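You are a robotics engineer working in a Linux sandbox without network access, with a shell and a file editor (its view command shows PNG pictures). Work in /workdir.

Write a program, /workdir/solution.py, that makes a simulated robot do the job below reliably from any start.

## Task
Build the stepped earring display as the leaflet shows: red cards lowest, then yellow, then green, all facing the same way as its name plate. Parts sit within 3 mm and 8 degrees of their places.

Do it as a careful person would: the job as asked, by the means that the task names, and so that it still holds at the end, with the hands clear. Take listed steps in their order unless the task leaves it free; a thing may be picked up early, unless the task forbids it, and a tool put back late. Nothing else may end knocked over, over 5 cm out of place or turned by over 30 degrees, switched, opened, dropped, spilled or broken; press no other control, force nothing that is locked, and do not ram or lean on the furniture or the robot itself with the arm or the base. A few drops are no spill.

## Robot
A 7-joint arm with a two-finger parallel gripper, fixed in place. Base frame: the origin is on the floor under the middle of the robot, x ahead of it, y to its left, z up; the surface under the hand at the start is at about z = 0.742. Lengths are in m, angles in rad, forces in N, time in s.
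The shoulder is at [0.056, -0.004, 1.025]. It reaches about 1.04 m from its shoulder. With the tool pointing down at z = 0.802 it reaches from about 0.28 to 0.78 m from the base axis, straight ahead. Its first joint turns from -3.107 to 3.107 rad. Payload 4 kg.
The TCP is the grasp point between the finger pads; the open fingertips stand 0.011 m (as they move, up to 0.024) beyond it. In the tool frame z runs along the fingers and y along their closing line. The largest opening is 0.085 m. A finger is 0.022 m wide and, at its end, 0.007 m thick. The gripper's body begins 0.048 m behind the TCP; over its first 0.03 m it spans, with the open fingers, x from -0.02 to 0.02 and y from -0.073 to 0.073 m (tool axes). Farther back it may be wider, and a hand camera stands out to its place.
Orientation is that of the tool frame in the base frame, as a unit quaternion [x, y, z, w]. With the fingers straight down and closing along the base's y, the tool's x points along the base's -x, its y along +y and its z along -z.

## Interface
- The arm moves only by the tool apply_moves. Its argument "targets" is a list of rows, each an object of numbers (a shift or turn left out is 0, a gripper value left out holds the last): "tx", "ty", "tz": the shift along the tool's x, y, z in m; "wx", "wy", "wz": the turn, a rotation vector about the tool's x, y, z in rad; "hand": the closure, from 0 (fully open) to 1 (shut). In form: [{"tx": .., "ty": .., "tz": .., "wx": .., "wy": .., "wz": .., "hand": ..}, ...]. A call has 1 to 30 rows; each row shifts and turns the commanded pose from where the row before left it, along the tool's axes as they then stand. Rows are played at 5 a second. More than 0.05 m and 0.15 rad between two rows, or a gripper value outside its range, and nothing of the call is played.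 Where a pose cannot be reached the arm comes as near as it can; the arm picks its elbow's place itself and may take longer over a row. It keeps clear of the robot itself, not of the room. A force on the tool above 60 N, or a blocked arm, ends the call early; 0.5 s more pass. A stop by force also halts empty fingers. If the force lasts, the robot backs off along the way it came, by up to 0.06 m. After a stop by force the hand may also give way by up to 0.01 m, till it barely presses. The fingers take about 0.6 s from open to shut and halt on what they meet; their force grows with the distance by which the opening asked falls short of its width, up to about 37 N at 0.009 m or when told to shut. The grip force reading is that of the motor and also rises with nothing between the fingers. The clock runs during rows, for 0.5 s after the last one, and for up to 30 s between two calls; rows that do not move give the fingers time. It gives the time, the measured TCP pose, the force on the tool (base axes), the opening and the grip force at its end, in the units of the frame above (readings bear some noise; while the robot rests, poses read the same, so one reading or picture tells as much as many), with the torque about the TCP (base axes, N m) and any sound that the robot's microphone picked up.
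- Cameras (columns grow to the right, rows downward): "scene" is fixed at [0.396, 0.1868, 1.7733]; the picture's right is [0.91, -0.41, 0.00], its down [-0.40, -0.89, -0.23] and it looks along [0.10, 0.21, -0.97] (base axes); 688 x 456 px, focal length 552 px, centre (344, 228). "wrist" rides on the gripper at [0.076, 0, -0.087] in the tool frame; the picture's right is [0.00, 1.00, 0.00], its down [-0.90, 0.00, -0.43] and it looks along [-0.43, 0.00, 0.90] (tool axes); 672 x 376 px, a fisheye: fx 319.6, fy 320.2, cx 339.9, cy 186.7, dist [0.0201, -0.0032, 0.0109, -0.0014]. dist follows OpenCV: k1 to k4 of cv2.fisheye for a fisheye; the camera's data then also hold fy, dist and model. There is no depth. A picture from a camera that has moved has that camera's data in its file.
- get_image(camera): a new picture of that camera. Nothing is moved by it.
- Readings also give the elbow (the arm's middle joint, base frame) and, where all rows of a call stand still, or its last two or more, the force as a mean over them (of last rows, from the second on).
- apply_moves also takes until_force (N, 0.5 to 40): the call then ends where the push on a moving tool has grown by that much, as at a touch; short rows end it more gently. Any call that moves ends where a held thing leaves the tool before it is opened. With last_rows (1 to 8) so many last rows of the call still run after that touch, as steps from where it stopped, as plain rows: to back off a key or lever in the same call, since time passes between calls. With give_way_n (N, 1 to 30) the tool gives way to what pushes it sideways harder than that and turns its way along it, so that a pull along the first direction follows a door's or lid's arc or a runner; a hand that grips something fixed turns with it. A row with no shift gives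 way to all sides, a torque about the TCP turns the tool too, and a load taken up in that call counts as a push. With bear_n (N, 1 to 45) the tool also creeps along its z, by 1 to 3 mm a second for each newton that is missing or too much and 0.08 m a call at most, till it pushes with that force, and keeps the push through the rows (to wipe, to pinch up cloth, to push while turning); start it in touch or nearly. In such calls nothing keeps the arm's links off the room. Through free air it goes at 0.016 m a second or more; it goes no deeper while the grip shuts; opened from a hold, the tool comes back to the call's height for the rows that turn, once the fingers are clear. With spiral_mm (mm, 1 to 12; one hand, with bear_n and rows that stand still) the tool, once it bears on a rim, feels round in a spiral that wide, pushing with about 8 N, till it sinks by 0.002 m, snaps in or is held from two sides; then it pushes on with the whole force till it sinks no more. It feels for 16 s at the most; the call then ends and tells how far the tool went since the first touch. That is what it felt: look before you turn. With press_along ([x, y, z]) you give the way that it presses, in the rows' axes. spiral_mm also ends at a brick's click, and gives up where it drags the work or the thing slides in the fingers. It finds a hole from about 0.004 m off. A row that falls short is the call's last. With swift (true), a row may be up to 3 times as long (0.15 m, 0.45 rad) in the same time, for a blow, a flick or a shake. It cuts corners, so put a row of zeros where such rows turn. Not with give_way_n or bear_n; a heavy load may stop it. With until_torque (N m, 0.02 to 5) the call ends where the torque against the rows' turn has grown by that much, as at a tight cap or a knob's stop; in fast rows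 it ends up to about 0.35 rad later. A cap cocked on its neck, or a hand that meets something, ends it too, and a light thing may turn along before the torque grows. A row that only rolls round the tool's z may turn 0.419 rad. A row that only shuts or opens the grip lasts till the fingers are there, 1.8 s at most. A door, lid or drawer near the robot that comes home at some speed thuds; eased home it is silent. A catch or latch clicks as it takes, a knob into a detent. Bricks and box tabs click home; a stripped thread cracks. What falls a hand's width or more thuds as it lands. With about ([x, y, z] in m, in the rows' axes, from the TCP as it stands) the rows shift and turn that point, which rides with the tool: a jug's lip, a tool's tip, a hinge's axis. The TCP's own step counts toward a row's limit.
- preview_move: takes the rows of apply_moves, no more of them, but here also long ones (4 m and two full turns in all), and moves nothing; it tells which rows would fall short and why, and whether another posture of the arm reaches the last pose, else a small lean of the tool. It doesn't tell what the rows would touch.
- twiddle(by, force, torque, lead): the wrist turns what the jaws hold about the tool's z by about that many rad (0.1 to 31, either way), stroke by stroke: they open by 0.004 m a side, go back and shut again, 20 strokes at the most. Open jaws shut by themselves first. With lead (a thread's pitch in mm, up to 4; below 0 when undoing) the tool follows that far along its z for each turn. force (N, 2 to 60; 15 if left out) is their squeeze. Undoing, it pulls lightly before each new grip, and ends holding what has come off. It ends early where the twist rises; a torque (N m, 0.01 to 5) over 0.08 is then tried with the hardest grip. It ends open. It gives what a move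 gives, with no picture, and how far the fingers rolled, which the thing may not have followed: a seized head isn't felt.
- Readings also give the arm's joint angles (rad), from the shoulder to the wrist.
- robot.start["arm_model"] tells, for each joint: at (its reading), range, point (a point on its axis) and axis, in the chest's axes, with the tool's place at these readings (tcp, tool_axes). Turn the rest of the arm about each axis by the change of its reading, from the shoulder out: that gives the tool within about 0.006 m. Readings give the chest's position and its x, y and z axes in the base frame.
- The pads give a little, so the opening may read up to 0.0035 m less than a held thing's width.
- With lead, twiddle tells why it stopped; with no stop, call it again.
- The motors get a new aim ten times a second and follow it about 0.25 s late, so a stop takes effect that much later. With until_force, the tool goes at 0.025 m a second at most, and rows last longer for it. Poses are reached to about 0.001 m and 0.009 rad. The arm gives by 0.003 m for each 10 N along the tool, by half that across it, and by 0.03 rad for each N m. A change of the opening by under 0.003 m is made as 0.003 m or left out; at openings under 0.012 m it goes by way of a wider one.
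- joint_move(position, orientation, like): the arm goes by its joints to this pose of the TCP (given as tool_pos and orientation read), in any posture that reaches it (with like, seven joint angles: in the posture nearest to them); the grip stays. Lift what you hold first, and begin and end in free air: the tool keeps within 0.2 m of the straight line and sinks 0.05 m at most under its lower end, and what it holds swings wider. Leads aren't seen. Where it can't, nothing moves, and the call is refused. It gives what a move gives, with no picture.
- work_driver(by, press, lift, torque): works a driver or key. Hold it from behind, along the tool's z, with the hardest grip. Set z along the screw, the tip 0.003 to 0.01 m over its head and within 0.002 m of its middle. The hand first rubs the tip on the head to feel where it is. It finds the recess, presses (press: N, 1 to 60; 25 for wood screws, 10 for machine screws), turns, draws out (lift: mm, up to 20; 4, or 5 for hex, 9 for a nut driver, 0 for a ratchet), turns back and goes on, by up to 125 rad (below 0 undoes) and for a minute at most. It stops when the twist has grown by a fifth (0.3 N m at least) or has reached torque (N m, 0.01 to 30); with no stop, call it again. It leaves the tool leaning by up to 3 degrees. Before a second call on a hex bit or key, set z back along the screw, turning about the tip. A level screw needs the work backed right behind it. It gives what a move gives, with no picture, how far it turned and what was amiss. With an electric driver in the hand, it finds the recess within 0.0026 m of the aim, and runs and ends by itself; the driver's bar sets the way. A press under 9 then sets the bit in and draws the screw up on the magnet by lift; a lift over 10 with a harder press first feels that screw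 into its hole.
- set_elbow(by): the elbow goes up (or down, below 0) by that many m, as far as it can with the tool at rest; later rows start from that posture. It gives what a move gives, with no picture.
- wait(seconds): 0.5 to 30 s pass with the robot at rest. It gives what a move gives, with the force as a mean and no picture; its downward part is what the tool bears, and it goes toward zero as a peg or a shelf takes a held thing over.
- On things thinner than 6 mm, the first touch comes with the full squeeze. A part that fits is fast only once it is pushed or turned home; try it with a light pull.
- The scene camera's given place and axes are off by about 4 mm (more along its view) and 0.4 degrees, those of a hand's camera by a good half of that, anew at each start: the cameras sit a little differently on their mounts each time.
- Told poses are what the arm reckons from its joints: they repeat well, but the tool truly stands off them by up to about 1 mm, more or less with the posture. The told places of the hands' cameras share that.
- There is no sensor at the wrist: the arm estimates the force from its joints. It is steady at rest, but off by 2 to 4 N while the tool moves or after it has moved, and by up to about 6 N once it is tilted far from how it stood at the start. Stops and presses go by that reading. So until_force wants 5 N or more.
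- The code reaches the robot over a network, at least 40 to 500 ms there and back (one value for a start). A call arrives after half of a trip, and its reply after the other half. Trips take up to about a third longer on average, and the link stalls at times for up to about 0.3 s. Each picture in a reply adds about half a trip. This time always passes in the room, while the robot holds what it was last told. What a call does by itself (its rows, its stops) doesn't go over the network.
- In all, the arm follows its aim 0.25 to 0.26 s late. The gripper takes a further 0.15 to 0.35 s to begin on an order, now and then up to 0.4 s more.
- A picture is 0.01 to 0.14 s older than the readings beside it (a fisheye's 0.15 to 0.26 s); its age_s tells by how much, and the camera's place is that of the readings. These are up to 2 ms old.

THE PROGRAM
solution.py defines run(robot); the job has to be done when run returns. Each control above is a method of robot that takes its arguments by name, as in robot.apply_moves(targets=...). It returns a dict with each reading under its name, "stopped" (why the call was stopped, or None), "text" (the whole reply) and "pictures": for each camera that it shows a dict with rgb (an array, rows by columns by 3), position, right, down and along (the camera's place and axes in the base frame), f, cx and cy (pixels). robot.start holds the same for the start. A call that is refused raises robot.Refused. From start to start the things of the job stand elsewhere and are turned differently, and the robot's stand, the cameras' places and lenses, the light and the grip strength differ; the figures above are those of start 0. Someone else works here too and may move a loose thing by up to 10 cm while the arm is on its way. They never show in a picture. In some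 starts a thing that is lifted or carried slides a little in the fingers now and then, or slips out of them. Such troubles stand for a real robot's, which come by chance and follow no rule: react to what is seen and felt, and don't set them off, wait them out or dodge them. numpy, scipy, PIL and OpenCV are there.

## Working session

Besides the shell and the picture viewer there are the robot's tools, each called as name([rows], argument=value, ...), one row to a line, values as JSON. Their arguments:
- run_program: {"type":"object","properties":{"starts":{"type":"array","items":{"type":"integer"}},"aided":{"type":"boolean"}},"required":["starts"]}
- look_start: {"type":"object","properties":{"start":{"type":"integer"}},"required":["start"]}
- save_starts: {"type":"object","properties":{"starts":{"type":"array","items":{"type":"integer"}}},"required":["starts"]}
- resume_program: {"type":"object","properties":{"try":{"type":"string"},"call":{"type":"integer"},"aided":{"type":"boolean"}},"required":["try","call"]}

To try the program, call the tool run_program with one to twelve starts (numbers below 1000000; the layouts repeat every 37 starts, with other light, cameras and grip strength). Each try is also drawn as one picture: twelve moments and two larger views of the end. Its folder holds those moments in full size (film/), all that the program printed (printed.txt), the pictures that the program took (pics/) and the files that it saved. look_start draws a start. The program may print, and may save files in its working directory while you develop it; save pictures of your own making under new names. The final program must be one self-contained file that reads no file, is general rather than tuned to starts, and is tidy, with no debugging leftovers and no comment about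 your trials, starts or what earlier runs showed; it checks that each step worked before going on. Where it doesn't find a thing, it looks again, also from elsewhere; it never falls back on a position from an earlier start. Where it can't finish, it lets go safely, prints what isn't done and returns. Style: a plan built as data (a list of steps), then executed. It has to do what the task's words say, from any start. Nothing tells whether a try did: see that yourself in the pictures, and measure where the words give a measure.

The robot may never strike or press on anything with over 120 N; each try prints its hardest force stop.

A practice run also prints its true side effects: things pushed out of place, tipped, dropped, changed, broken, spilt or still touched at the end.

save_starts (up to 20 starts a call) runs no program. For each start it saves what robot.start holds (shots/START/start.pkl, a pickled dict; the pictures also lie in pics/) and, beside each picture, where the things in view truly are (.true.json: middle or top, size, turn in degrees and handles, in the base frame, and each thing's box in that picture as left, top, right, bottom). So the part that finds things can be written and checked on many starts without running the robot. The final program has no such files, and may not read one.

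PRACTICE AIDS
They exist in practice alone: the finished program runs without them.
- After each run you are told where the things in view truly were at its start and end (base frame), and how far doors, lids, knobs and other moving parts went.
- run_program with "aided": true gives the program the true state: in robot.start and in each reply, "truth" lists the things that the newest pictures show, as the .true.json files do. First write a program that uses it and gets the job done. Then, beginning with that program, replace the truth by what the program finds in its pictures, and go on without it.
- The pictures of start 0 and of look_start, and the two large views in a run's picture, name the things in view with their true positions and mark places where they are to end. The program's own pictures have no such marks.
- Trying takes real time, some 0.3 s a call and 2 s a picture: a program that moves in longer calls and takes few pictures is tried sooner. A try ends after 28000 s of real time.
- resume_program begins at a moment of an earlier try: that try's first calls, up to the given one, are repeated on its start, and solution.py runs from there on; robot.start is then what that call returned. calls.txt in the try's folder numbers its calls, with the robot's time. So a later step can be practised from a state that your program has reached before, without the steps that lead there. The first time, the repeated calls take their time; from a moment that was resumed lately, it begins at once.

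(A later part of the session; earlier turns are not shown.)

run_program(starts=[15], aided=true)

```text
start 15: the program ran to its end; ended at 1423 s after 696 calls; force stops 0; side effects: none; picture: runs/014_start15/film.png
truly, at the start (base frame, m): display base middle [0.445, 0.443, 0.751], turned -41.0 degrees; short post middle [0.542, 0.209, 0.758], turned -40.0 degrees; short post middle [0.591, 0.19, 0.758], turned 2.0 degrees; tall post middle [0.562, 0.112, 0.773], turned -18.0 degrees; tall post middle [0.457, 0.195, 0.773], turned 30.0 degrees; card rail middle [0.28, 0.258, 0.744], turned -49.0 degrees; card rail middle [0.317, 0.296, 0.744], turned -51.0 degrees; card rail middle [0.377, 0.329, 0.744], turned -47.0 degrees; red earring card middle [0.198, 0.562, 0.771], turned -47.0 degrees; red earring card middle [0.161, 0.424, 0.771], turned -47.0 degrees; red earring card middle [0.293, 0.547, 0.771], turned -47.0 degrees; yellow earring card middle [0.11, 0.48, 0.771], turned -47.0 degrees; yellow earring card middle [0.249, 0.506, 0.771], turned -47.0 degrees; yellow earring card middle [0.286, 0.643, 0.771], turned -47.0 degrees; green earring card middle [0.154, 0.521, 0.771], turned -47.0 degrees; green earring card middle [0.242, 0.602, 0.771], turned -47.0 degrees
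truly, at the end (base frame, m): display base middle [0.444, 0.443, 0.751], turned -42.0 degrees; short post middle [0.366, 0.514, 0.774], turned 143.0 degrees; short post middle [0.522, 0.373, 0.774], turned -85.0 degrees; tall post middle [0.559, 0.414, 0.789], turned 15.0 degrees; tall post middle [0.403, 0.554, 0.789], turned 3.0 degrees; card rail middle [0.481, 0.484, 0.82], turned 138.0 degrees; card rail middle [0.444, 0.444, 0.79], turned -42.0 degrees; card rail middle [0.407, 0.402, 0.76], turned -42.0 degrees; red earring card middle [0.453, 0.361, 0.787], turned -42.0 degrees; red earring card middle [0.408, 0.402, 0.787], turned -42.0 degrees; red earring card middle [0.362, 0.443, 0.787], turned -42.0 degrees; yellow earring card middle [0.49, 0.403, 0.817], turned -42.0 degrees; yellow earring card middle [0.445, 0.444, 0.817], turned -42.0 degrees; yellow earring card middle [0.396, 0.484, 0.817], turned -42.0 degrees; green earring card middle [0.435, 0.526, 0.847], turned -42.0 degrees; green earring card middle [0.481, 0.484, 0.847], turned -42.0 degrees
cpu 233 pics 263
```

```bash
cd /workdir && cut -c1-170 runs/014*/out.txt | tr -s ' ' | grep -v -e 'display \[' -e STOP -e ' part [0-9]' -e 'slide [01]\.' -e shut -e ' off' -e ' take' | cut -c1-75 | head -100
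```

```text
plate [0.0, 2.037609100341797]
mount [-0.2 -1.8 0.2 -1.4 -4.2 -2.4] table 0.7352 16
tall post (-0.105, 0.055, 0.016) 44.5
 slide 2.8 0.00 0.12 held 13 [-0. -0. 0.1 0.3 -1.1 -0. ] 0.59 21.6
 slide 4.2 0.00 0.17 held 14 [-0. -0. 0. 0. -0.8 -0. ] 0.57 21.6
 slide 4.9 0.00 0.18 held 15 [-0.1 -0. 0.1 -0. -0.8 -0.1] 0.47 21.6
 down [-0.4 0.5 0. 2.7 -4.3 2.6] [0.3, 0.1, -0.2] [-0.07, 0.08, -0.07]
 push [-0.5 -0.1 0. 2.7 -4.3 2.6] [-0.6, -0.9, 0.0]
 slide 2.8 0.00 0.25 held 16 [ 0. -0.1 0. 0.1 -0.3 -0. ] 0.47 21.6
 PLACED 18 [-0.1 -0.2 0. -0. 0. -0.8] 0.67
tall post (0.105, 0.055, 0.016) 108.4
 slide 4.2 0.00 0.12 held 21 [-0. 0. 0.1 -0.4 -0.7 0. ] 0.63 22.0
 slide 35.0 0.00 0.15 held 22 [-0.1 -0.1 0.1 1.1 -1.5 -0.2] 0.51 22.0
 slide 8.4 0.00 0.05 held 23 [-0.1 0. 0.1 0.9 -1.3 -0.1] 0.45 22.0
 down [ 0. -0.1 -1.3 3.3 2.1 -1.6] [-2.1, -1.0, 5.4] [-0.08, 0.08, 0.1]
the arm fell short of its goal
the arm fell short of its goal
 PLACED 31 [-0. -0.2 0.1 -0. 0. 0.2] -0.11
 slide 35.0 0.00 0.15 held 32 [-0. -0. 0.1 0.7 -1. -0.1] 0.62 22.0
 slide 6.3 0.00 0.09 held 33 [-0. 0.1 0.1 0.6 -0.7 -0. ] 0.58 22.0
 down [ 0.6 -0.3 -0. 3.4 -3.5 5. ] [-0.2, -0.8, 1.8] [0.1, -0.12, 0.11]
the arm fell short of its goal
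the arm fell short of its goal
 PLACED 41 [ 0.1 1.3 -0.1 0. 0. -0.2] -0.12
 slide 3.5 0.00 0.32 held 42 [ 0.1 -0. 0.1 0.2 -1. 0. ] 0.68 22.0
 slide 6.3 0.00 0.08 held 43 [-0. 0. 0.1 0.7 -0.8 -0. ] 0.56 22.0
 down [ 0.4 0.6 -0.7 -0.4 0.2 5.4] [0.1, -0.7, 1.4] [0.08, 0.02, 0.08]
 push [ 0.5 0.5 -0.8 2.9 -2.8 1. ] [-0.4, -0.6, 2.5]
 slide 10.5 0.00 0.25 held 44 [-0. -0.1 0. 0.5 -0.6 -0. ] 0.64 22.0
 PLACED 46 [-0.1 0.1 0.2 -0. 0. -2.9] 0.68
short post (-0.105, 0.0, 0.016) 270.4
 slide 7.0 0.00 0.13 held 49 [-0.1 -0.1 0. 0.9 -0.3 -0. ] 0.50 21.6
 slide 7.0 0.00 0.10 held 50 [-0. -0. 0.1 0.2 -0.5 0. ] 0.62 21.6
 slide 25.2 0.00 0.04 held 51 [ 0. 0. 0. 0. -0.1 -0. ] 0.53 21.6
 down [-0. 0.4 0.2 0. 1.1 4.9] [0.5, -0.6, -0.2] [-0.01, 0.05, -0.11]
 push [ 0.2 0.1 0.2 -2.3 -3. 6.1] [0.4, -1.3, -0.2]
 slide 23.1 0.00 0.20 held 52 [-0. 0. 0. -0.1 -0.2 0. ] 0.52 21.6
 PLACED 54 [-0.3 -0.3 0.1 -0. 0. -0.2] 0.67
short post (0.105, 0.0, 0.016) 316.9
 slide 5.6 0.00 0.10 held 57 [-0.1 0. 0.1 0. -0.3 -0. ] 0.49 22.0
 slide 9.1 0.00 0.18 held 59 [-0. -0. 0. 0.2 0.1 0. ] 0.46 22.0
 down [ 0. 0.2 -0.9 0.4 -2.9 1.9] [-1.0, -2.7, 6.2] [0.08, 0.12, 0.15]
the arm fell short of its goal
the arm fell short of its goal
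 PLACED 67 [-0.6 1. -0.2 -0. 0. -0.1] 0.02
 slide 9.1 0.00 0.25 held 69 [-0.1 -0. 0.1 0.2 0.2 -0. ] 0.43 22.0
 down [ 0.1 0.2 -1.2 -1.8 3. 0.2] [0.2, -1.0, 0.0] [0.21, 0.11, 0.02]
 push [ 0.1 0.2 -1.3 -0.4 1.6 0.2] [0.6, -0.9, 0.0]
 slide 9.1 0.00 0.13 held 70 [ 0. -0.1 0. 0.3 0.1 -0. ] 0.40 22.0
 PLACED 72 [ 0.3 -0.3 0.2 -0. 0. -2. ] 0.73
rail (0, -0.055, 0.016) 427.2
 down [ 0.4 0. 1. -0.3 4.8 -7. ] [0.8, 0.3, -1.6] [0.19, 0.19, -0.01]
 push [ 0.2 -0.1 1. -0.3 4.8 -7. ] [1.6, -0.1, -1.4]
 PLACED 80 [ 0.2 0. 0.3 0. 0. -3.8] 0.94
rail (0, 0.0, 0.046) 468.3
 down [-0.1 0.1 0.6 -3.1 6. 1.9] [0.4, 0.0, -0.9] [-0.07, 0.08, 0.1]
 push [-0.2 0.1 0.5 -1.4 2.4 0.3] [0.8, 0.1, -0.8]
 PLACED 88 [-0.2 -0.3 0.3 0. 0. 0.8] 0.95
rail (0, 0.055, 0.076) 508.2
 down [-0.5 0.4 -0.1 -0.3 1.1 4. ] [0.9, -1.3, -0.2] [0.31, 0.16, -0.22]
 push [-0.3 0.3 -0.2 3.2 0.7 -1.2] [0.6, -0.2, -0.9]
 PLACED 96 [-0. 0. 0.1 0. -0. 0.7] 0.91
green card (-0.062, 0.055, 0.081) 550.4
 down [-0.2 0.3 -0.3 -2.9 -5.3 -4.6] [1.0, -1.0, 0.1] [0.15, 0.12, 0.05]
the arm fell short of its goal
the arm fell short of its goal
 PLACED 109 [ 1.1 4.9 -12.7 -96. -18.6 -143.8] -0.10
 slide 4.2 0.54 0.99 held 110 [ 0. -0. -4.2 0.7 0.1 2. ] 0.74 2.4
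 down [ 0.4 0.1 -4.4 4.1 1.4 -5.6] [0.4, 0.6, 1.7] [0.0, 0.16, 0.06]
 push [ 0.3 0.6 -4.5 7.4 -1.6 -5.6] [-1.2, -0.7, 10.9]
 PLACED 114 [ -2.3 -0.8 -0.1 -19.4 82.7 11.1] 0.54
green card (0, 0.055, 0.081) 648.7
 down [-0.1 0.9 -0.1 5.5 4.7 -5.4] [0.1, 0.3, 1.2] [-0.04, 0.09, 0.01]
the arm fell short of its goal
the arm fell short of its goal
 PLACED 127 [ 1.8 -1.6 1.4 -17.4 -22. 8.3] 0.15
 down [ 0.5 1.2 11.6 2.3 -4.8 4.9] [-0.1, 2.0, -0.4] [-0.21, 0.13, 0.08]
 push [-0.8 0.3 0.5 0.1 0.8 4.9] [0.5, -0.7, -0.4]
 PLACED 132 [ 0.8 -0.3 1.2 -12.3 -32.9 3.2] 0.55
green card (0.062, 0.055, 0.081) 751.1
 slide 2.1 0.82 0.95 held 135 [-0. -0.1 0. 0.5 -0.5 2.3] 0.83 2.4
 slide 15.4 0.14 0.25 held 136 [ 0. 0. -0. 1.7 0.6 3.2] 0.74 2.4
 down [ 0.1 0.1 1.7 -3.5 0.6 -2. ] [1.5, -0.4, 0.2] [0.16, 0.31, 0.08]
 push [ 0.2 1.1 1.7 1. 0.1 -2. ] [1.7, -0.3, -0.3]
 slide 9.1 -0.00 0.00 held 138 [ 0. -0. -0. -0.6 0.3 -0.6] 0.58 2.4
 PLACED 140 [-1.2 -0.1 -0.4 0.9 37.6 -4.5] 0.89
yellow card (-0.062, 0.0, 0.051000000000000004) 786.6
 down [ 0.3 0.8 13.2 -6. 0.6 1.9] [0.1, 0.8, 1.0] [-0.08, 0.07, -0.06]
 push [ 0.5 1.6 13.2 -1.1 4.6 1.9] [-0.3, 1.1, -0.7]
 down [-0.3 0.5 13.2 -2.5 0.2 -4.8] [0.6, 0.7, 1.1] [-0.16, 0.1, -0.08]
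 push [-0.5 1.1 13.2 2.7 -2.1 5.9] [0.3, 1.0, 1.2]
 down [ 0.3 -0. 12.9 -1.5 -1.1 -4.2] [-0.3, 0.2, 0.6] [-0.04, -0.03, 0.08]
 push [ 0.4 0.4 12.4 3.7 -3.4 -2.3] [-0.6, 0.5, 0.5]
 down [-0.5 0.1 13.1 -9.6 2.1 3.2] [-0.2, 1.3, -1.0] [-0.07, -0.04, 0.06]
 push [-0.2 0.6 13. 1.9 0.1 5.7] [-0.7, 0.1, -0.5]
the yellow card does not go into its seat
 PLACED 161 [-0.4 0.5 1.1 -2.5 4.7 -8.4] 0.20
 down [-0.1 0.7 12.8 2.4 5.2 -1.1] [-0.4, 0.0, -0.5] [0.14, -0.05, -0.05]
 push [ 1.1 1.1 12.5 1.6 -3.7 1.5] [0.3, -0.5, -0.6]
 down [ 0.2 0.4 12.8 -2.1 -2.3 0.3] [-0.2, 0.3, 0.8] [0.04, 0.03, 0.12]
```

```bash
cd /workdir && ls && wc -l src/*.py && cat src/00_head.py src/10_geometry.py src/20_parts.py src/30_vision.py
```

```text
build.sh
dev
pics
runs
shots
solution.py
src
start0
   26 src/00_head.py
  170 src/10_geometry.py
  127 src/20_parts.py
  211 src/30_vision.py
  177 src/40_search.py
  133 src/50_arm.py
  138 src/60_bench.py
   79 src/70_grasp.py
  235 src/80_builder.py
   27 src/90_plan.py
 1323 total
"""Builds the stepped earring display.

The job is the list PLAN at the end of this file. Every part is found in pictures, measured by
fitting its outline to them, carried to its seat, lowered until it touches and then checked.
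Lengths are in metres, angles in radians, and poses are 4 x 4 transforms.
"""

import copy
import itertools
from collections import namedtuple
from functools import cached_property, lru_cache

import cv2
import numpy as np
from scipy import ndimage
from scipy.spatial.transform import Rotation


class Trouble(Exception):
    """A step did not work out; it may be tried again."""


class Dropped(Trouble):
    """The part has left the fingers."""


# ---------------------------------------------------------------- geometry

UP = np.array([0.0, 0.0, 1.0])
AXES = np.eye(3)


def unit(v):
    v = np.asarray(v, float)
    return v / (np.linalg.norm(v, axis=-1, keepdims=True) + 1e-12)


def pose(p=(0, 0, 0), rotation=AXES):
    """A 4 x 4 transform from a position and a rotation matrix or rotation vector."""
    rotation = np.asarray(rotation, float)
    T = np.eye(4)
    T[:3, :3] = rotation if rotation.ndim == 2 else cv2.Rodrigues(rotation)[0]
    T[:3, 3] = p
    return T


def shift(x=0.0, y=0.0, z=0.0):
    return pose((x, y, z))


def turn(x=0.0, y=0.0, z=0.0):
    return pose(rotation=(x, y, z))


def inverse(T):
    return np.linalg.inv(T)


def apply(T, points):
    return np.asarray(points, float) @ T[:3, :3].T + T[:3, 3]


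def moved(T, by=(0, 0, 0), spin=(0, 0, 0)):
    """T shifted, and turned about its own origin, along the axes of the frame it is given in."""
    return pose(T[:3, 3] + by, pose(rotation=spin)[:3, :3] @ T[:3, :3])


def raised(T, height):
    return moved(T, height * UP)


def difference(T, S):
    """The shift and the rotation vector with which moved() takes S to T."""
    return T[:3, 3] - S[:3, 3], Rotation.from_matrix(T[:3, :3] @ S[:3, :3].T).as_rotvec()


def distance(T, S):
    return float(np.linalg.norm(T[:3, 3] - S[:3, 3]))


def heading(T):
    return float(np.arctan2(T[1, 0], T[0, 0]))


def tilt(T):
    return float(np.arccos(np.clip(T[2, 2], -1, 1)))


def levelled(T):
    return pose(T[:3, 3], (0, 0, heading(T)))


def wrap(angle):
    return (angle + np.pi) % (2 * np.pi) - np.pi


def edge_rows(points, along, inward, dark):
    """Edge samples as rows: point, tangent, inward direction, 1 where the inside is darker."""
    rows = np.empty((len(points), 10))
    rows[:, 0:3], rows[:, 3:6], rows[:, 6:9], rows[:, 9] = points, along, inward, dark
    return rows


def line(a, b, inward, spacing, dark=0):
    count = max(2.0, np.linalg.norm(b - a) / spacing)
    s = np.linspace(0.6 / count, 1 - 0.6 / count, max(4, int(count)))[:, None]
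    return edge_rows(a + s * (b - a), unit(b - a), inward, dark)


def circle(centre, radius, spacing, dark=0):
    count = max(12, int(round(2 * np.pi * radius / spacing)))
    angle = np.arange(count) * 2 * np.pi / count
    out = np.column_stack([np.cos(angle), np.sin(angle), np.zeros(count)])
    return edge_rows(centre + radius * out, np.cross(UP, out), -out, dark)


class Box:
    def __init__(self, low, high, spacing=0.004):
        self.low, self.high, self.spacing = np.array(low, float), np.array(high, float), spacing

    def edges(self, eye):
        rows = []
        ends = (self.low, self.high)
        faces = (eye < self.low, eye > self.high)
        for i, j, k in ((0, 1, 2), (1, 2, 0), (2, 0, 1)):
            for s, t in itertools.product((0, 1), repeat=2):
                if faces[s][j] or faces[t][k]:
                    a = self.low.copy()
                    a[j], a[k] = ends[s][j], ends[t][k]
                    b = a.copy()
                    b[i] = self.high[i]
                    rows.append(line(a, b, (1 - 2 * s) * AXES[j] + (1 - 2 * t) * AXES[k], self.spacing))
        return rows

    def hides(self, eye, points, grow):
        ray = points - eye + 1e-12
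        a, b = (self.low - grow - eye) / ray, (self.high + grow - eye) / ray
        enter, leave = np.minimum(a, b).max(1), np.maximum(a, b).min(1)
        return (enter < leave) & (enter < 1) & (leave > 0)

    def gap(self, points):
        """Distance of points from the solid, below zero inside it."""
        d = np.maximum(self.low - points, points - self.high)
        return np.linalg.norm(np.maximum(d, 0), axis=1) + np.minimum(d.max(1), 0)

    def skin(self, spacing):
        ticks = [np.linspace(a, b, max(2, int(np.ceil((b - a) / spacing)) + 1))
                 for a, b in zip(self.low, self.high)]
        points = np.stack(np.meshgrid(*ticks), -1).reshape(-1, 3)
        return points[self.gap(points) > -1e-9]


class Cylinder:
    """Stands along z on the point foot; its upper rim may be chamfered."""

    def __init__(self, foot, radius, height, chamfer=0.0, spacing=0.0015):
        self.foot, self.radius, self.height = np.array(foot, float), radius, height
        self.chamfer, self.spacing = chamfer, spacing

    def edges(self, eye):
        to_eye = eye - self.foot
        far = max(np.hypot(*to_eye[:2]), 1.001 * self.radius)
        shoulder = (self.height - self.chamfer) * UP
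        rows = []
        for centre, radius, open_end in (
                (self.foot, self.radius, to_eye[2] < 0),
                (self.foot + self.height * UP, self.radius - self.chamfer, to_eye[2] > self.height)):
            rim = circle(centre, radius, self.spacing)
            rows.append(rim if open_end else rim[-rim[:, 6:9] @ to_eye > radius])
        for side in (-1, 1):
            angle = np.arctan2(to_eye[1], to_eye[0]) + side * np.arccos(self.radius / far)
            out = np.array([np.cos(angle), np.sin(angle), 0])
            start = self.foot + self.radius * out
            rows.append(line(start, start + shoulder, -out, self.spacing))
        return rows

    def hides(self, eye, points, grow):
        ray, start = points - eye + 1e-12, eye - self.foot
        a, b = (ray[:, :2] ** 2).sum(1), ray[:, :2] @ start[:2]
        root = np.sqrt(np.maximum(b * b - a * (start[:2] @ start[:2] - (self.radius + grow) ** 2), 0))
        low, high = (-grow - start[2]) / ray[:, 2], (self.height + grow - start[2]) / ray[:, 2]
        enter = np.maximum((-b - root) / a, np.minimum(low, high))
        leave = np.minimum((-b + root) / a, np.maximum(low, high))
        return (enter < leave) & (enter < 1) & (leave > 0)

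    def gap(self, points):
        q = points - self.foot
        d = np.column_stack([np.hypot(q[:, 0], q[:, 1]) - self.radius,
                             np.maximum(-q[:, 2], q[:, 2] - self.height)])
        return np.linalg.norm(np.maximum(d, 0), axis=1) + np.minimum(d.max(1), 0)

    def skin(self, spacing):
        heights = np.linspace(0, self.height, int(np.ceil(self.height / spacing)) + 1)
        return np.vstack([circle(self.foot + z * UP, self.radius, spacing)[:, :3] for z in heights])


# ---------------------------------------------------------------- the parts
# A part's origin is the middle of its underside. Its front, if it has one, looks along -y.

BOARD = 0.016             # thickness of the base and of a rail
PIN = 0.014               # height of the pins on the base and on the posts
PIN_X = 0.105
ROW_PITCH = 0.055
RISE = 0.030              # from one row to the next
SLOT_PITCH = 0.062
SLOT_DEPTH = 0.011
SLOT_FLOOR = BOARD - SLOT_DEPTH
POST_RADIUS = 0.0108
CARD_HEIGHT = 0.060
BAND = 0.016              # the coloured strip at the top of a card's front
COLOURS = ("red", "yellow", "green")

# marks: (edge samples, normal of the face that bears them); width: what the jaws span;
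# depth: how far the part sinks from its first touch until it is home
Shape = namedtuple("Shape", "family solids marks height width depth")


def pin(x, y, z):
    return Cylinder((x, y, z), 0.0038, PIN, chamfer=0.0008)


def base_shape():
    pins = [pin(side * PIN_X, row * ROW_PITCH, BOARD) for side in (-1, 1) for row in (-1, 0, 1)]
    return Shape("base", [Box((-0.125, -0.08, 0), (0.125, 0.08, BOARD))] + pins, [], BOARD, 0.16, 0)


def post_shape(height):
    solids = [Cylinder((0, 0, 0), POST_RADIUS, height), pin(0, 0, height)]
    return Shape("post", solids, [], height, 0.022, PIN)


def rail_shape():
    rows = [circle(np.array([side * PIN_X, 0, BOARD]), 0.00445, 0.0015, dark=1) for side in (-1, 1)]
    for slot, side in itertools.product((-1, 0, 1), (-1, 1)):
        flank = np.array([slot * SLOT_PITCH, side * 0.00175, BOARD])
        end = np.array([slot * SLOT_PITCH + side * 0.0228, 0, BOARD])
        rows.append(line(flank - 0.021 * AXES[0], flank + 0.021 * AXES[0], -side * AXES[1], 0.003, dark=1))
        rows.append(line(end - 0.0007 * AXES[1], end + 0.0007 * AXES[1], -side * AXES[0], 0.0004, dark=1))
    body = Box((-0.12, -0.013, 0), (0.12, 0.013, BOARD))
    return Shape("rail", [body], [(np.vstack(rows), UP)], BOARD, 0.026, PIN)


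def card_shape():
    body = Box((-0.022, -0.0012, 0), (0.022, 0.0012, CARD_HEIGHT), spacing=0.0015)
    middle = np.array([0, -0.0012, CARD_HEIGHT - BAND])
    border = line(middle - 0.02 * AXES[0], middle + 0.02 * AXES[0], UP, 0.003, dark=1)
    return Shape("card", [body], [(border, -AXES[1])], CARD_HEIGHT, 0.0024, SLOT_DEPTH)


SHAPES = {"base": base_shape(), "rail": rail_shape(),
          "short post": post_shape(RISE), "tall post": post_shape(2 * RISE),
          **{f"{colour} card": card_shape() for colour in COLOURS}}
SLOT_WALLS = Box((-0.03, -0.013, -0.005), (0.03, 0.013, SLOT_DEPTH))


class Part:
    def __init__(self, kind, at, slotted=False):
        self.kind, self.shape, self.pose = kind, SHAPES[kind], at
        self.slotted = slotted      # a card whose foot is hidden in a slot

    @property
    def middle(self):
        return apply(self.pose, self.shape.height / 2 * UP)

    @property
    def solids(self):
        return self.shape.solids + [SLOT_WALLS] * self.slotted

    def edges(self, eye):
        """The edge samples that face the eye, in the robot's frame."""
        eye = apply(inverse(self.pose), eye)
        rows = [r for solid in self.shape.solids for r in solid.edges(eye)]
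        rows += [r[unit(eye - r[:, :3]) @ normal > 0.12] for r, normal in self.shape.marks]
        rows = np.vstack(rows)
        rows[:, :9] = (rows[:, :9].reshape(-1, 3) @ self.pose[:3, :3].T).reshape(-1, 9)
        rows[:, :3] += self.pose[:3, 3]
        return rows

    def hides(self, eye, points, grow):
        back = inverse(self.pose)
        eye, points = apply(back, eye), apply(back, points)
        return np.any([solid.hides(eye, points, grow) for solid in self.solids], axis=0)

    def gap(self, points):
        points = apply(inverse(self.pose), points)
        return min(float(solid.gap(points).min()) for solid in self.solids)


@lru_cache(maxsize=None)
def skin(kind):
    """Points on a part's surface, in its own frame."""
    return np.vstack([solid.skin(0.008) for solid in SHAPES[kind].solids])


# ---------------------------------------------------------------- the hand

WIDEST = 0.085


def fingertip(opening):
    """How far the fingertips stand beyond the TCP; the fingers swing on 57.5 mm links."""
    return float(np.sqrt(0.0575 ** 2 - (opening / 2 - 0.0057) ** 2)) - 0.033


def finger_boxes(opening):
    inner, tip = opening / 2, fingertip(opening)
    layers = ((0.011, inner + 0.0075, tip - 0.039, tip),
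              (0.008, inner + 0.015, tip - 0.040, tip - 0.007),
              (0.014, inner + 0.022, tip - 0.046, tip - 0.038),
              (0.018, inner + 0.034, tip - 0.058, tip - 0.044),
              (0.020, min(inner + 0.048, 0.075), tip - 0.074, tip - 0.056),
              (0.020, min(inner + 0.062, 0.075), -0.1, tip - 0.072))
    return [Box(*np.sort([(-x, side * inner, back), (x, side * outer, front)], axis=0))
            for side in (-1, 1) for x, outer, back, front in layers]


@lru_cache(maxsize=None)
def hand_skin(opening):
    """Points on the fingers, the palm and the hand's camera, in the tool's frame."""
    bulk = (Cylinder((0, 0, -0.2), 0.045, 0.135), Box((0.05, -0.022, -0.13), (0.1, 0.022, -0.075)))
    return np.vstack([box.skin(0.008) for box in finger_boxes(opening)] + [solid.skin(0.02) for solid in bulk])


# ---------------------------------------------------------------- pictures

def ramp(value, low, high):
    return np.clip((value - low) / (high - low), 0, 1)


def sample(image, pixels, how=cv2.INTER_LINEAR):
    """An image's values at an array of pixel places with two leading axes."""
    return cv2.remap(image, np.ascontiguousarray(pixels, np.float32), None, how, borderMode=cv2.BORDER_REPLICATE)


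class View:
    """A picture with its camera. tool, opening and held tell what the hand hides in it."""

    def __init__(self, picture, mount, tool=None, opening=None, held=None):
        self.rgb = np.asarray(picture["rgb"], np.float32)
        axes = np.column_stack([picture[key] for key in ("right", "down", "along")])
        self.told = pose(picture["position"], Rotation.from_matrix(axes).as_matrix())
        self.pose = self.told @ mount
        self.focal = np.array([picture["f"], picture.get("fy", picture["f"])])
        self.centre = np.array([picture["cx"], picture["cy"]]) - 0.5
        self.fisheye = picture.get("dist")
        self.tool, self.opening, self.held = tool, opening, held

    @property
    def eye(self):
        return self.pose[:3, 3]

    def project(self, points):
        q = (points - self.eye) @ self.pose[:3, :3]
        if self.fisheye is None:
            return q[..., :2] / np.maximum(q[..., 2:], 1e-3) * self.focal + self.centre
        radius = np.hypot(q[..., 0], q[..., 1]) + 1e-12
        angle = np.arctan2(radius, q[..., 2])
        bent = angle * np.polyval([*self.fisheye[::-1], 1], np.minimum(angle, 1.5) ** 2)
        return q[..., :2] * (bent / radius)[..., None] * self.focal + self.centre

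    def sees(self, points, others=(), owner=None):
        """Which points lie in the picture and are hidden neither by the hand nor by a part."""
        pixels = self.project(points)
        seen = ((pixels > 4) & (pixels < np.array(self.rgb.shape[1::-1]) - 5)).all(1)
        if self.fisheye is not None:
            seen &= np.linalg.norm(pixels - self.centre, axis=1) < 335
        if self.tool is not None:
            back = inverse(self.tool)
            near = np.flatnonzero(seen & (pixels[:, 1] > self.centre[1]))
            eye, local = apply(back, self.eye), apply(back, points[near])
            for box in finger_boxes(self.opening):
                seen[near] &= ~box.hides(eye, local, 0.001 if owner is self.held is not None else 0.002)
        for part in [*others, self.held]:
            if part is not None and part is not owner:
                seen &= ~part.hides(self.eye, points, 0.0008)
        if owner is not None:
            seen &= ~owner.hides(self.eye, points, -0.0009)
        return seen

    @cached_property
    def grain(self):
        """The direction of the edges as a doubled angle, with a length that grows with contrast."""
        smooth = cv2.GaussianBlur(self.rgb, (0, 0), 0.8)
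        gx, gy = (cv2.Sobel(smooth, cv2.CV_32F, *order, scale=1 / 8) for order in ((1, 0), (0, 1)))
        power = (gx * gx + gy * gy).sum(2) + (2.5 + 0.02 * smooth.mean(2)) ** 2
        return np.dstack([(gx * gx - gy * gy).sum(2) / power, 2 * (gx * gy).sum(2) / power])

    @cached_property
    def paint(self):
        """For each kind of surface, how much each pixel looks like it, from 0 to 1."""
        smooth = cv2.GaussianBlur(self.rgb, (0, 0), 0.7)
        hue, saturation, value = cv2.split(cv2.cvtColor(smooth, cv2.COLOR_RGB2HSV))
        red, green, blue = cv2.split(smooth + 4)
        kernel = np.ones((15, 15), np.uint8)

        def tint(middle, spread, least):
            away = np.abs((hue - middle + 180) % 360 - 180)
            return ramp(away, spread + 8, spread) * ramp(saturation, least, least + 0.15) * ramp(value, 15, 30)

        wood = ramp(red / green, 1.03, 1.15)
        return {"red": tint(3, 17, 0.3), "yellow": tint(48, 12, 0.42), "green": tint(113, 33, 0.15),
                "table": tint(130, 50, 0.02), "wood": wood, "walnut": wood * ramp(green / np.median(green), 1.0, 0.7),
                "ridge": ramp(blue / cv2.morphologyEx(blue, cv2.MORPH_OPEN, kernel[:11, :11]), 1.05, 1.4),
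                "groove": ramp(green / cv2.morphologyEx(green, cv2.MORPH_CLOSE, kernel), 0.8, 0.5),
                "glint": ramp(green / cv2.morphologyEx(green, cv2.MORPH_OPEN, kernel), 1.2, 1.8)
                * ramp(green / blue, 1.4, 1.9)}


# ---------------------------------------------------------------- measuring

Outline = namedtuple("Outline", "points pixels normals dark")

# How far a fit may shift (x, y, z) and turn (about x, y, z) a part from where it was thought to be.
SLIDING = (0.02, 0.02, 0.0003, 1e-4, 1e-4, 0.2)
LEVEL = (0.02, 0.02, 0.002, 1e-4, 1e-4, 0.2)
FLOATING = (0.02, 0.02, 0.02, 1e-4, 1e-4, 0.2)
FREE = (0.01, 0.01, 0.01, 0.1, 0.1, 0.1)
IN_HAND = (0.0001, 0.0001, 0.0001, 0.001, 0.001, 0.005)


def outline(view, parts, others=()):
    """The edges of some parts as this picture should show them."""
    rows = []
    for part in parts:
        edges = part.edges(view.eye)
        near = [other for other in {*parts, *others} if distance(other.pose, part.pose) < 0.25]
        rows.append(edges[view.sees(edges[:, :3], near, part)])
    rows = np.vstack(rows)
    points = rows[:, :3]
    pixels = view.project(points)
    normals = unit(view.project(points + 1e-4 * rows[:, 3:6]) - pixels)[:, ::-1] * [1, -1]
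    inward = view.project(points + 1e-4 * rows[:, 6:9]) - pixels
    normals *= np.where((inward * normals).sum(1) < 0, -1, 1)[:, None]
    return Outline(points, pixels, normals, rows[:, 9])


def support(view, pixels, normals):
    """For rows of pixel places, how far the picture has an edge with that normal at each: -1 to 1."""
    doubled = np.column_stack([normals[:, 0] ** 2 - normals[:, 1] ** 2, 2 * normals.prod(1)])
    return (sample(view.grain, pixels) * doubled).sum(-1)


def agreement(views, parts, others=()):
    """How well the pictures bear out the parts' outline: about 0.1 where they are not there."""
    votes = [np.zeros(10)]
    for view in views:
        seen = outline(view, parts, others)
        if len(seen.points):
            votes.append(support(view, seen.pixels[None], seen.normals)[0])
    return float(np.concatenate(votes).mean())


def likeness(view, part):
    """How well a picture bears out a held part. A card shows edge-on, as a pale stripe that ends."""
    if part.shape.family != "card":
        return agreement([view], [part])
    near_edge = 0.022 * np.sign(apply(inverse(part.pose), view.eye)[0])
    top, foot = view.project(apply(part.pose, [(-near_edge, 0, CARD_HEIGHT), (near_edge, 0, 0)]))
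    stripe = sample(view.paint["ridge"], foot + np.outer(np.arange(-5.5, 6), unit(foot - top))[None])[0]
    return float(stripe[:6].mean() - stripe[6:].mean())


def best_offset(view, seen, radius):
    """The shift in pixels at which an outline agrees best with the picture."""
    ticks = np.arange(-radius, radius + 1.0)
    offsets = np.stack(np.meshgrid(ticks, ticks), -1).reshape(-1, 2)
    some = slice(None, None, len(seen.points) // 300 + 1)
    score = support(view, seen.pixels[some] + offsets[:, None], seen.normals[some]).mean(1)
    return offsets[np.argmax(score - 0.04 * (offsets ** 2).sum(1) / radius ** 2)]


def match(view, seen, window, offset):
    """How far along its normal the picture's edge lies from each sample, and how plain it is."""
    steps = np.arange(-window - 2, window + 2.1, 0.5)
    across = seen.pixels[:, None] + offset + steps[:, None] * seen.normals[:, None]
    along = 0.7 * (seen.normals[:, ::-1] * [1, -1])[:, None]
    profile = sum(sample(view.rgb, across + k * along, cv2.INTER_CUBIC) for k in (-1, 0, 1)) / 3
    slope = 2 * ndimage.gaussian_filter1d(profile, 1.3, axis=1, order=1)
    strength = np.where(seen.dark[:, None] > 0, np.maximum(-slope.sum(2) / 1.7, 0), np.linalg.norm(slope, axis=2))
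    before, here, after, steps = strength[:, :-2], strength[:, 1:-1], strength[:, 2:], steps[1:-1]
    merit = ((here >= before) & (here > after) & (np.abs(steps) <= window)) * np.sqrt(here)
    rows, best = np.arange(len(here)), (merit * np.exp(-(steps / window) ** 2)).argmax(1)
    before, here, after = before[rows, best], here[rows, best], after[rows, best]
    fine = np.clip(0.25 * (before - after) / np.minimum(before - 2 * here + after, -1e-6), -0.5, 0.5)
    return steps[best] + fine, ramp(here, 3, 13) * (merit[rows, best] > 0)


def fit(views, groups, freedom, others=(), radius=5, calibrate=False):
    """Moves each rigid group of parts until its outline lies on the edges in the pictures.

    radius is how many pixels the outlines may be off at first. With calibrate, the camera's
    seat on the hand is fitted too and the views are corrected by it.
    """
    everything = [*others, *itertools.chain(*groups)]
    spread = np.concatenate([np.tile(freedom, len(groups)), np.tile([2e-4] * 3 + [3e-4] * 3, len(views)),
                             np.repeat([0.004, 0.008] if calibrate else [1e-7, 1e-7], 3)])
    total = np.zeros(len(spread))
    starts = [view.pose for view in views]
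    for reach, window in ((radius, 3), (radius // 2, 3), (0, 3), (0, 2), (0, 1.5), (0, 1.5)):
        normal, right = np.diag(spread ** -2.0), -total / spread ** 2
        for (v, view), (g, group) in itertools.product(enumerate(views), enumerate(groups)):
            seen = outline(view, group, everything)
            if len(seen.points) < 8:
                continue
            offset = best_offset(view, seen, reach) if reach else np.zeros(2)
            miss, weight = match(view, seen, window, offset)
            weight = weight / (1 + (4 * miss / window) ** 2) / 0.5 ** 2
            slope = np.column_stack([((view.project(seen.points + 1e-5 * axis) - seen.pixels) * seen.normals).sum(1)
                                     for axis in AXES]) / 1e-5
            swing = np.cross(seen.points - view.eye, slope)
            jacobian = np.hstack([slope, np.cross(seen.points - group[0].pose[:3, 3], slope), -slope, -swing,
                                  -slope @ view.pose[:3, :3], -swing @ view.pose[:3, :3]])
            blocks = (g, len(groups) + v, len(groups) + len(views))
            columns = np.concatenate([np.arange(6) + 6 * block for block in blocks])
            normal[np.ix_(columns, columns)] += jacobian.T @ (jacobian * weight[:, None])
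            right[columns] += jacobian.T @ (weight * (miss + seen.normals @ offset))
        change = np.linalg.solve(normal, right)
        total += change
        for group, twist in zip(groups, change.reshape(-1, 2, 3)):
            carry(group, moved(group[0].pose, *twist))
        mount = pose(*total[-6:].reshape(2, 3))
        for view, start, twist in zip(views, starts, total.reshape(-1, 2, 3)[len(groups):]):
            view.pose = moved(start, *twist) @ mount
    for view, start in zip(views, starts):
        view.pose = start @ mount


def carry(group, goal):
    """Puts a group's first part at goal; the others ride along."""
    motion = goal @ inverse(group[0].pose)
    for part in group:
        part.pose = motion @ part.pose
```

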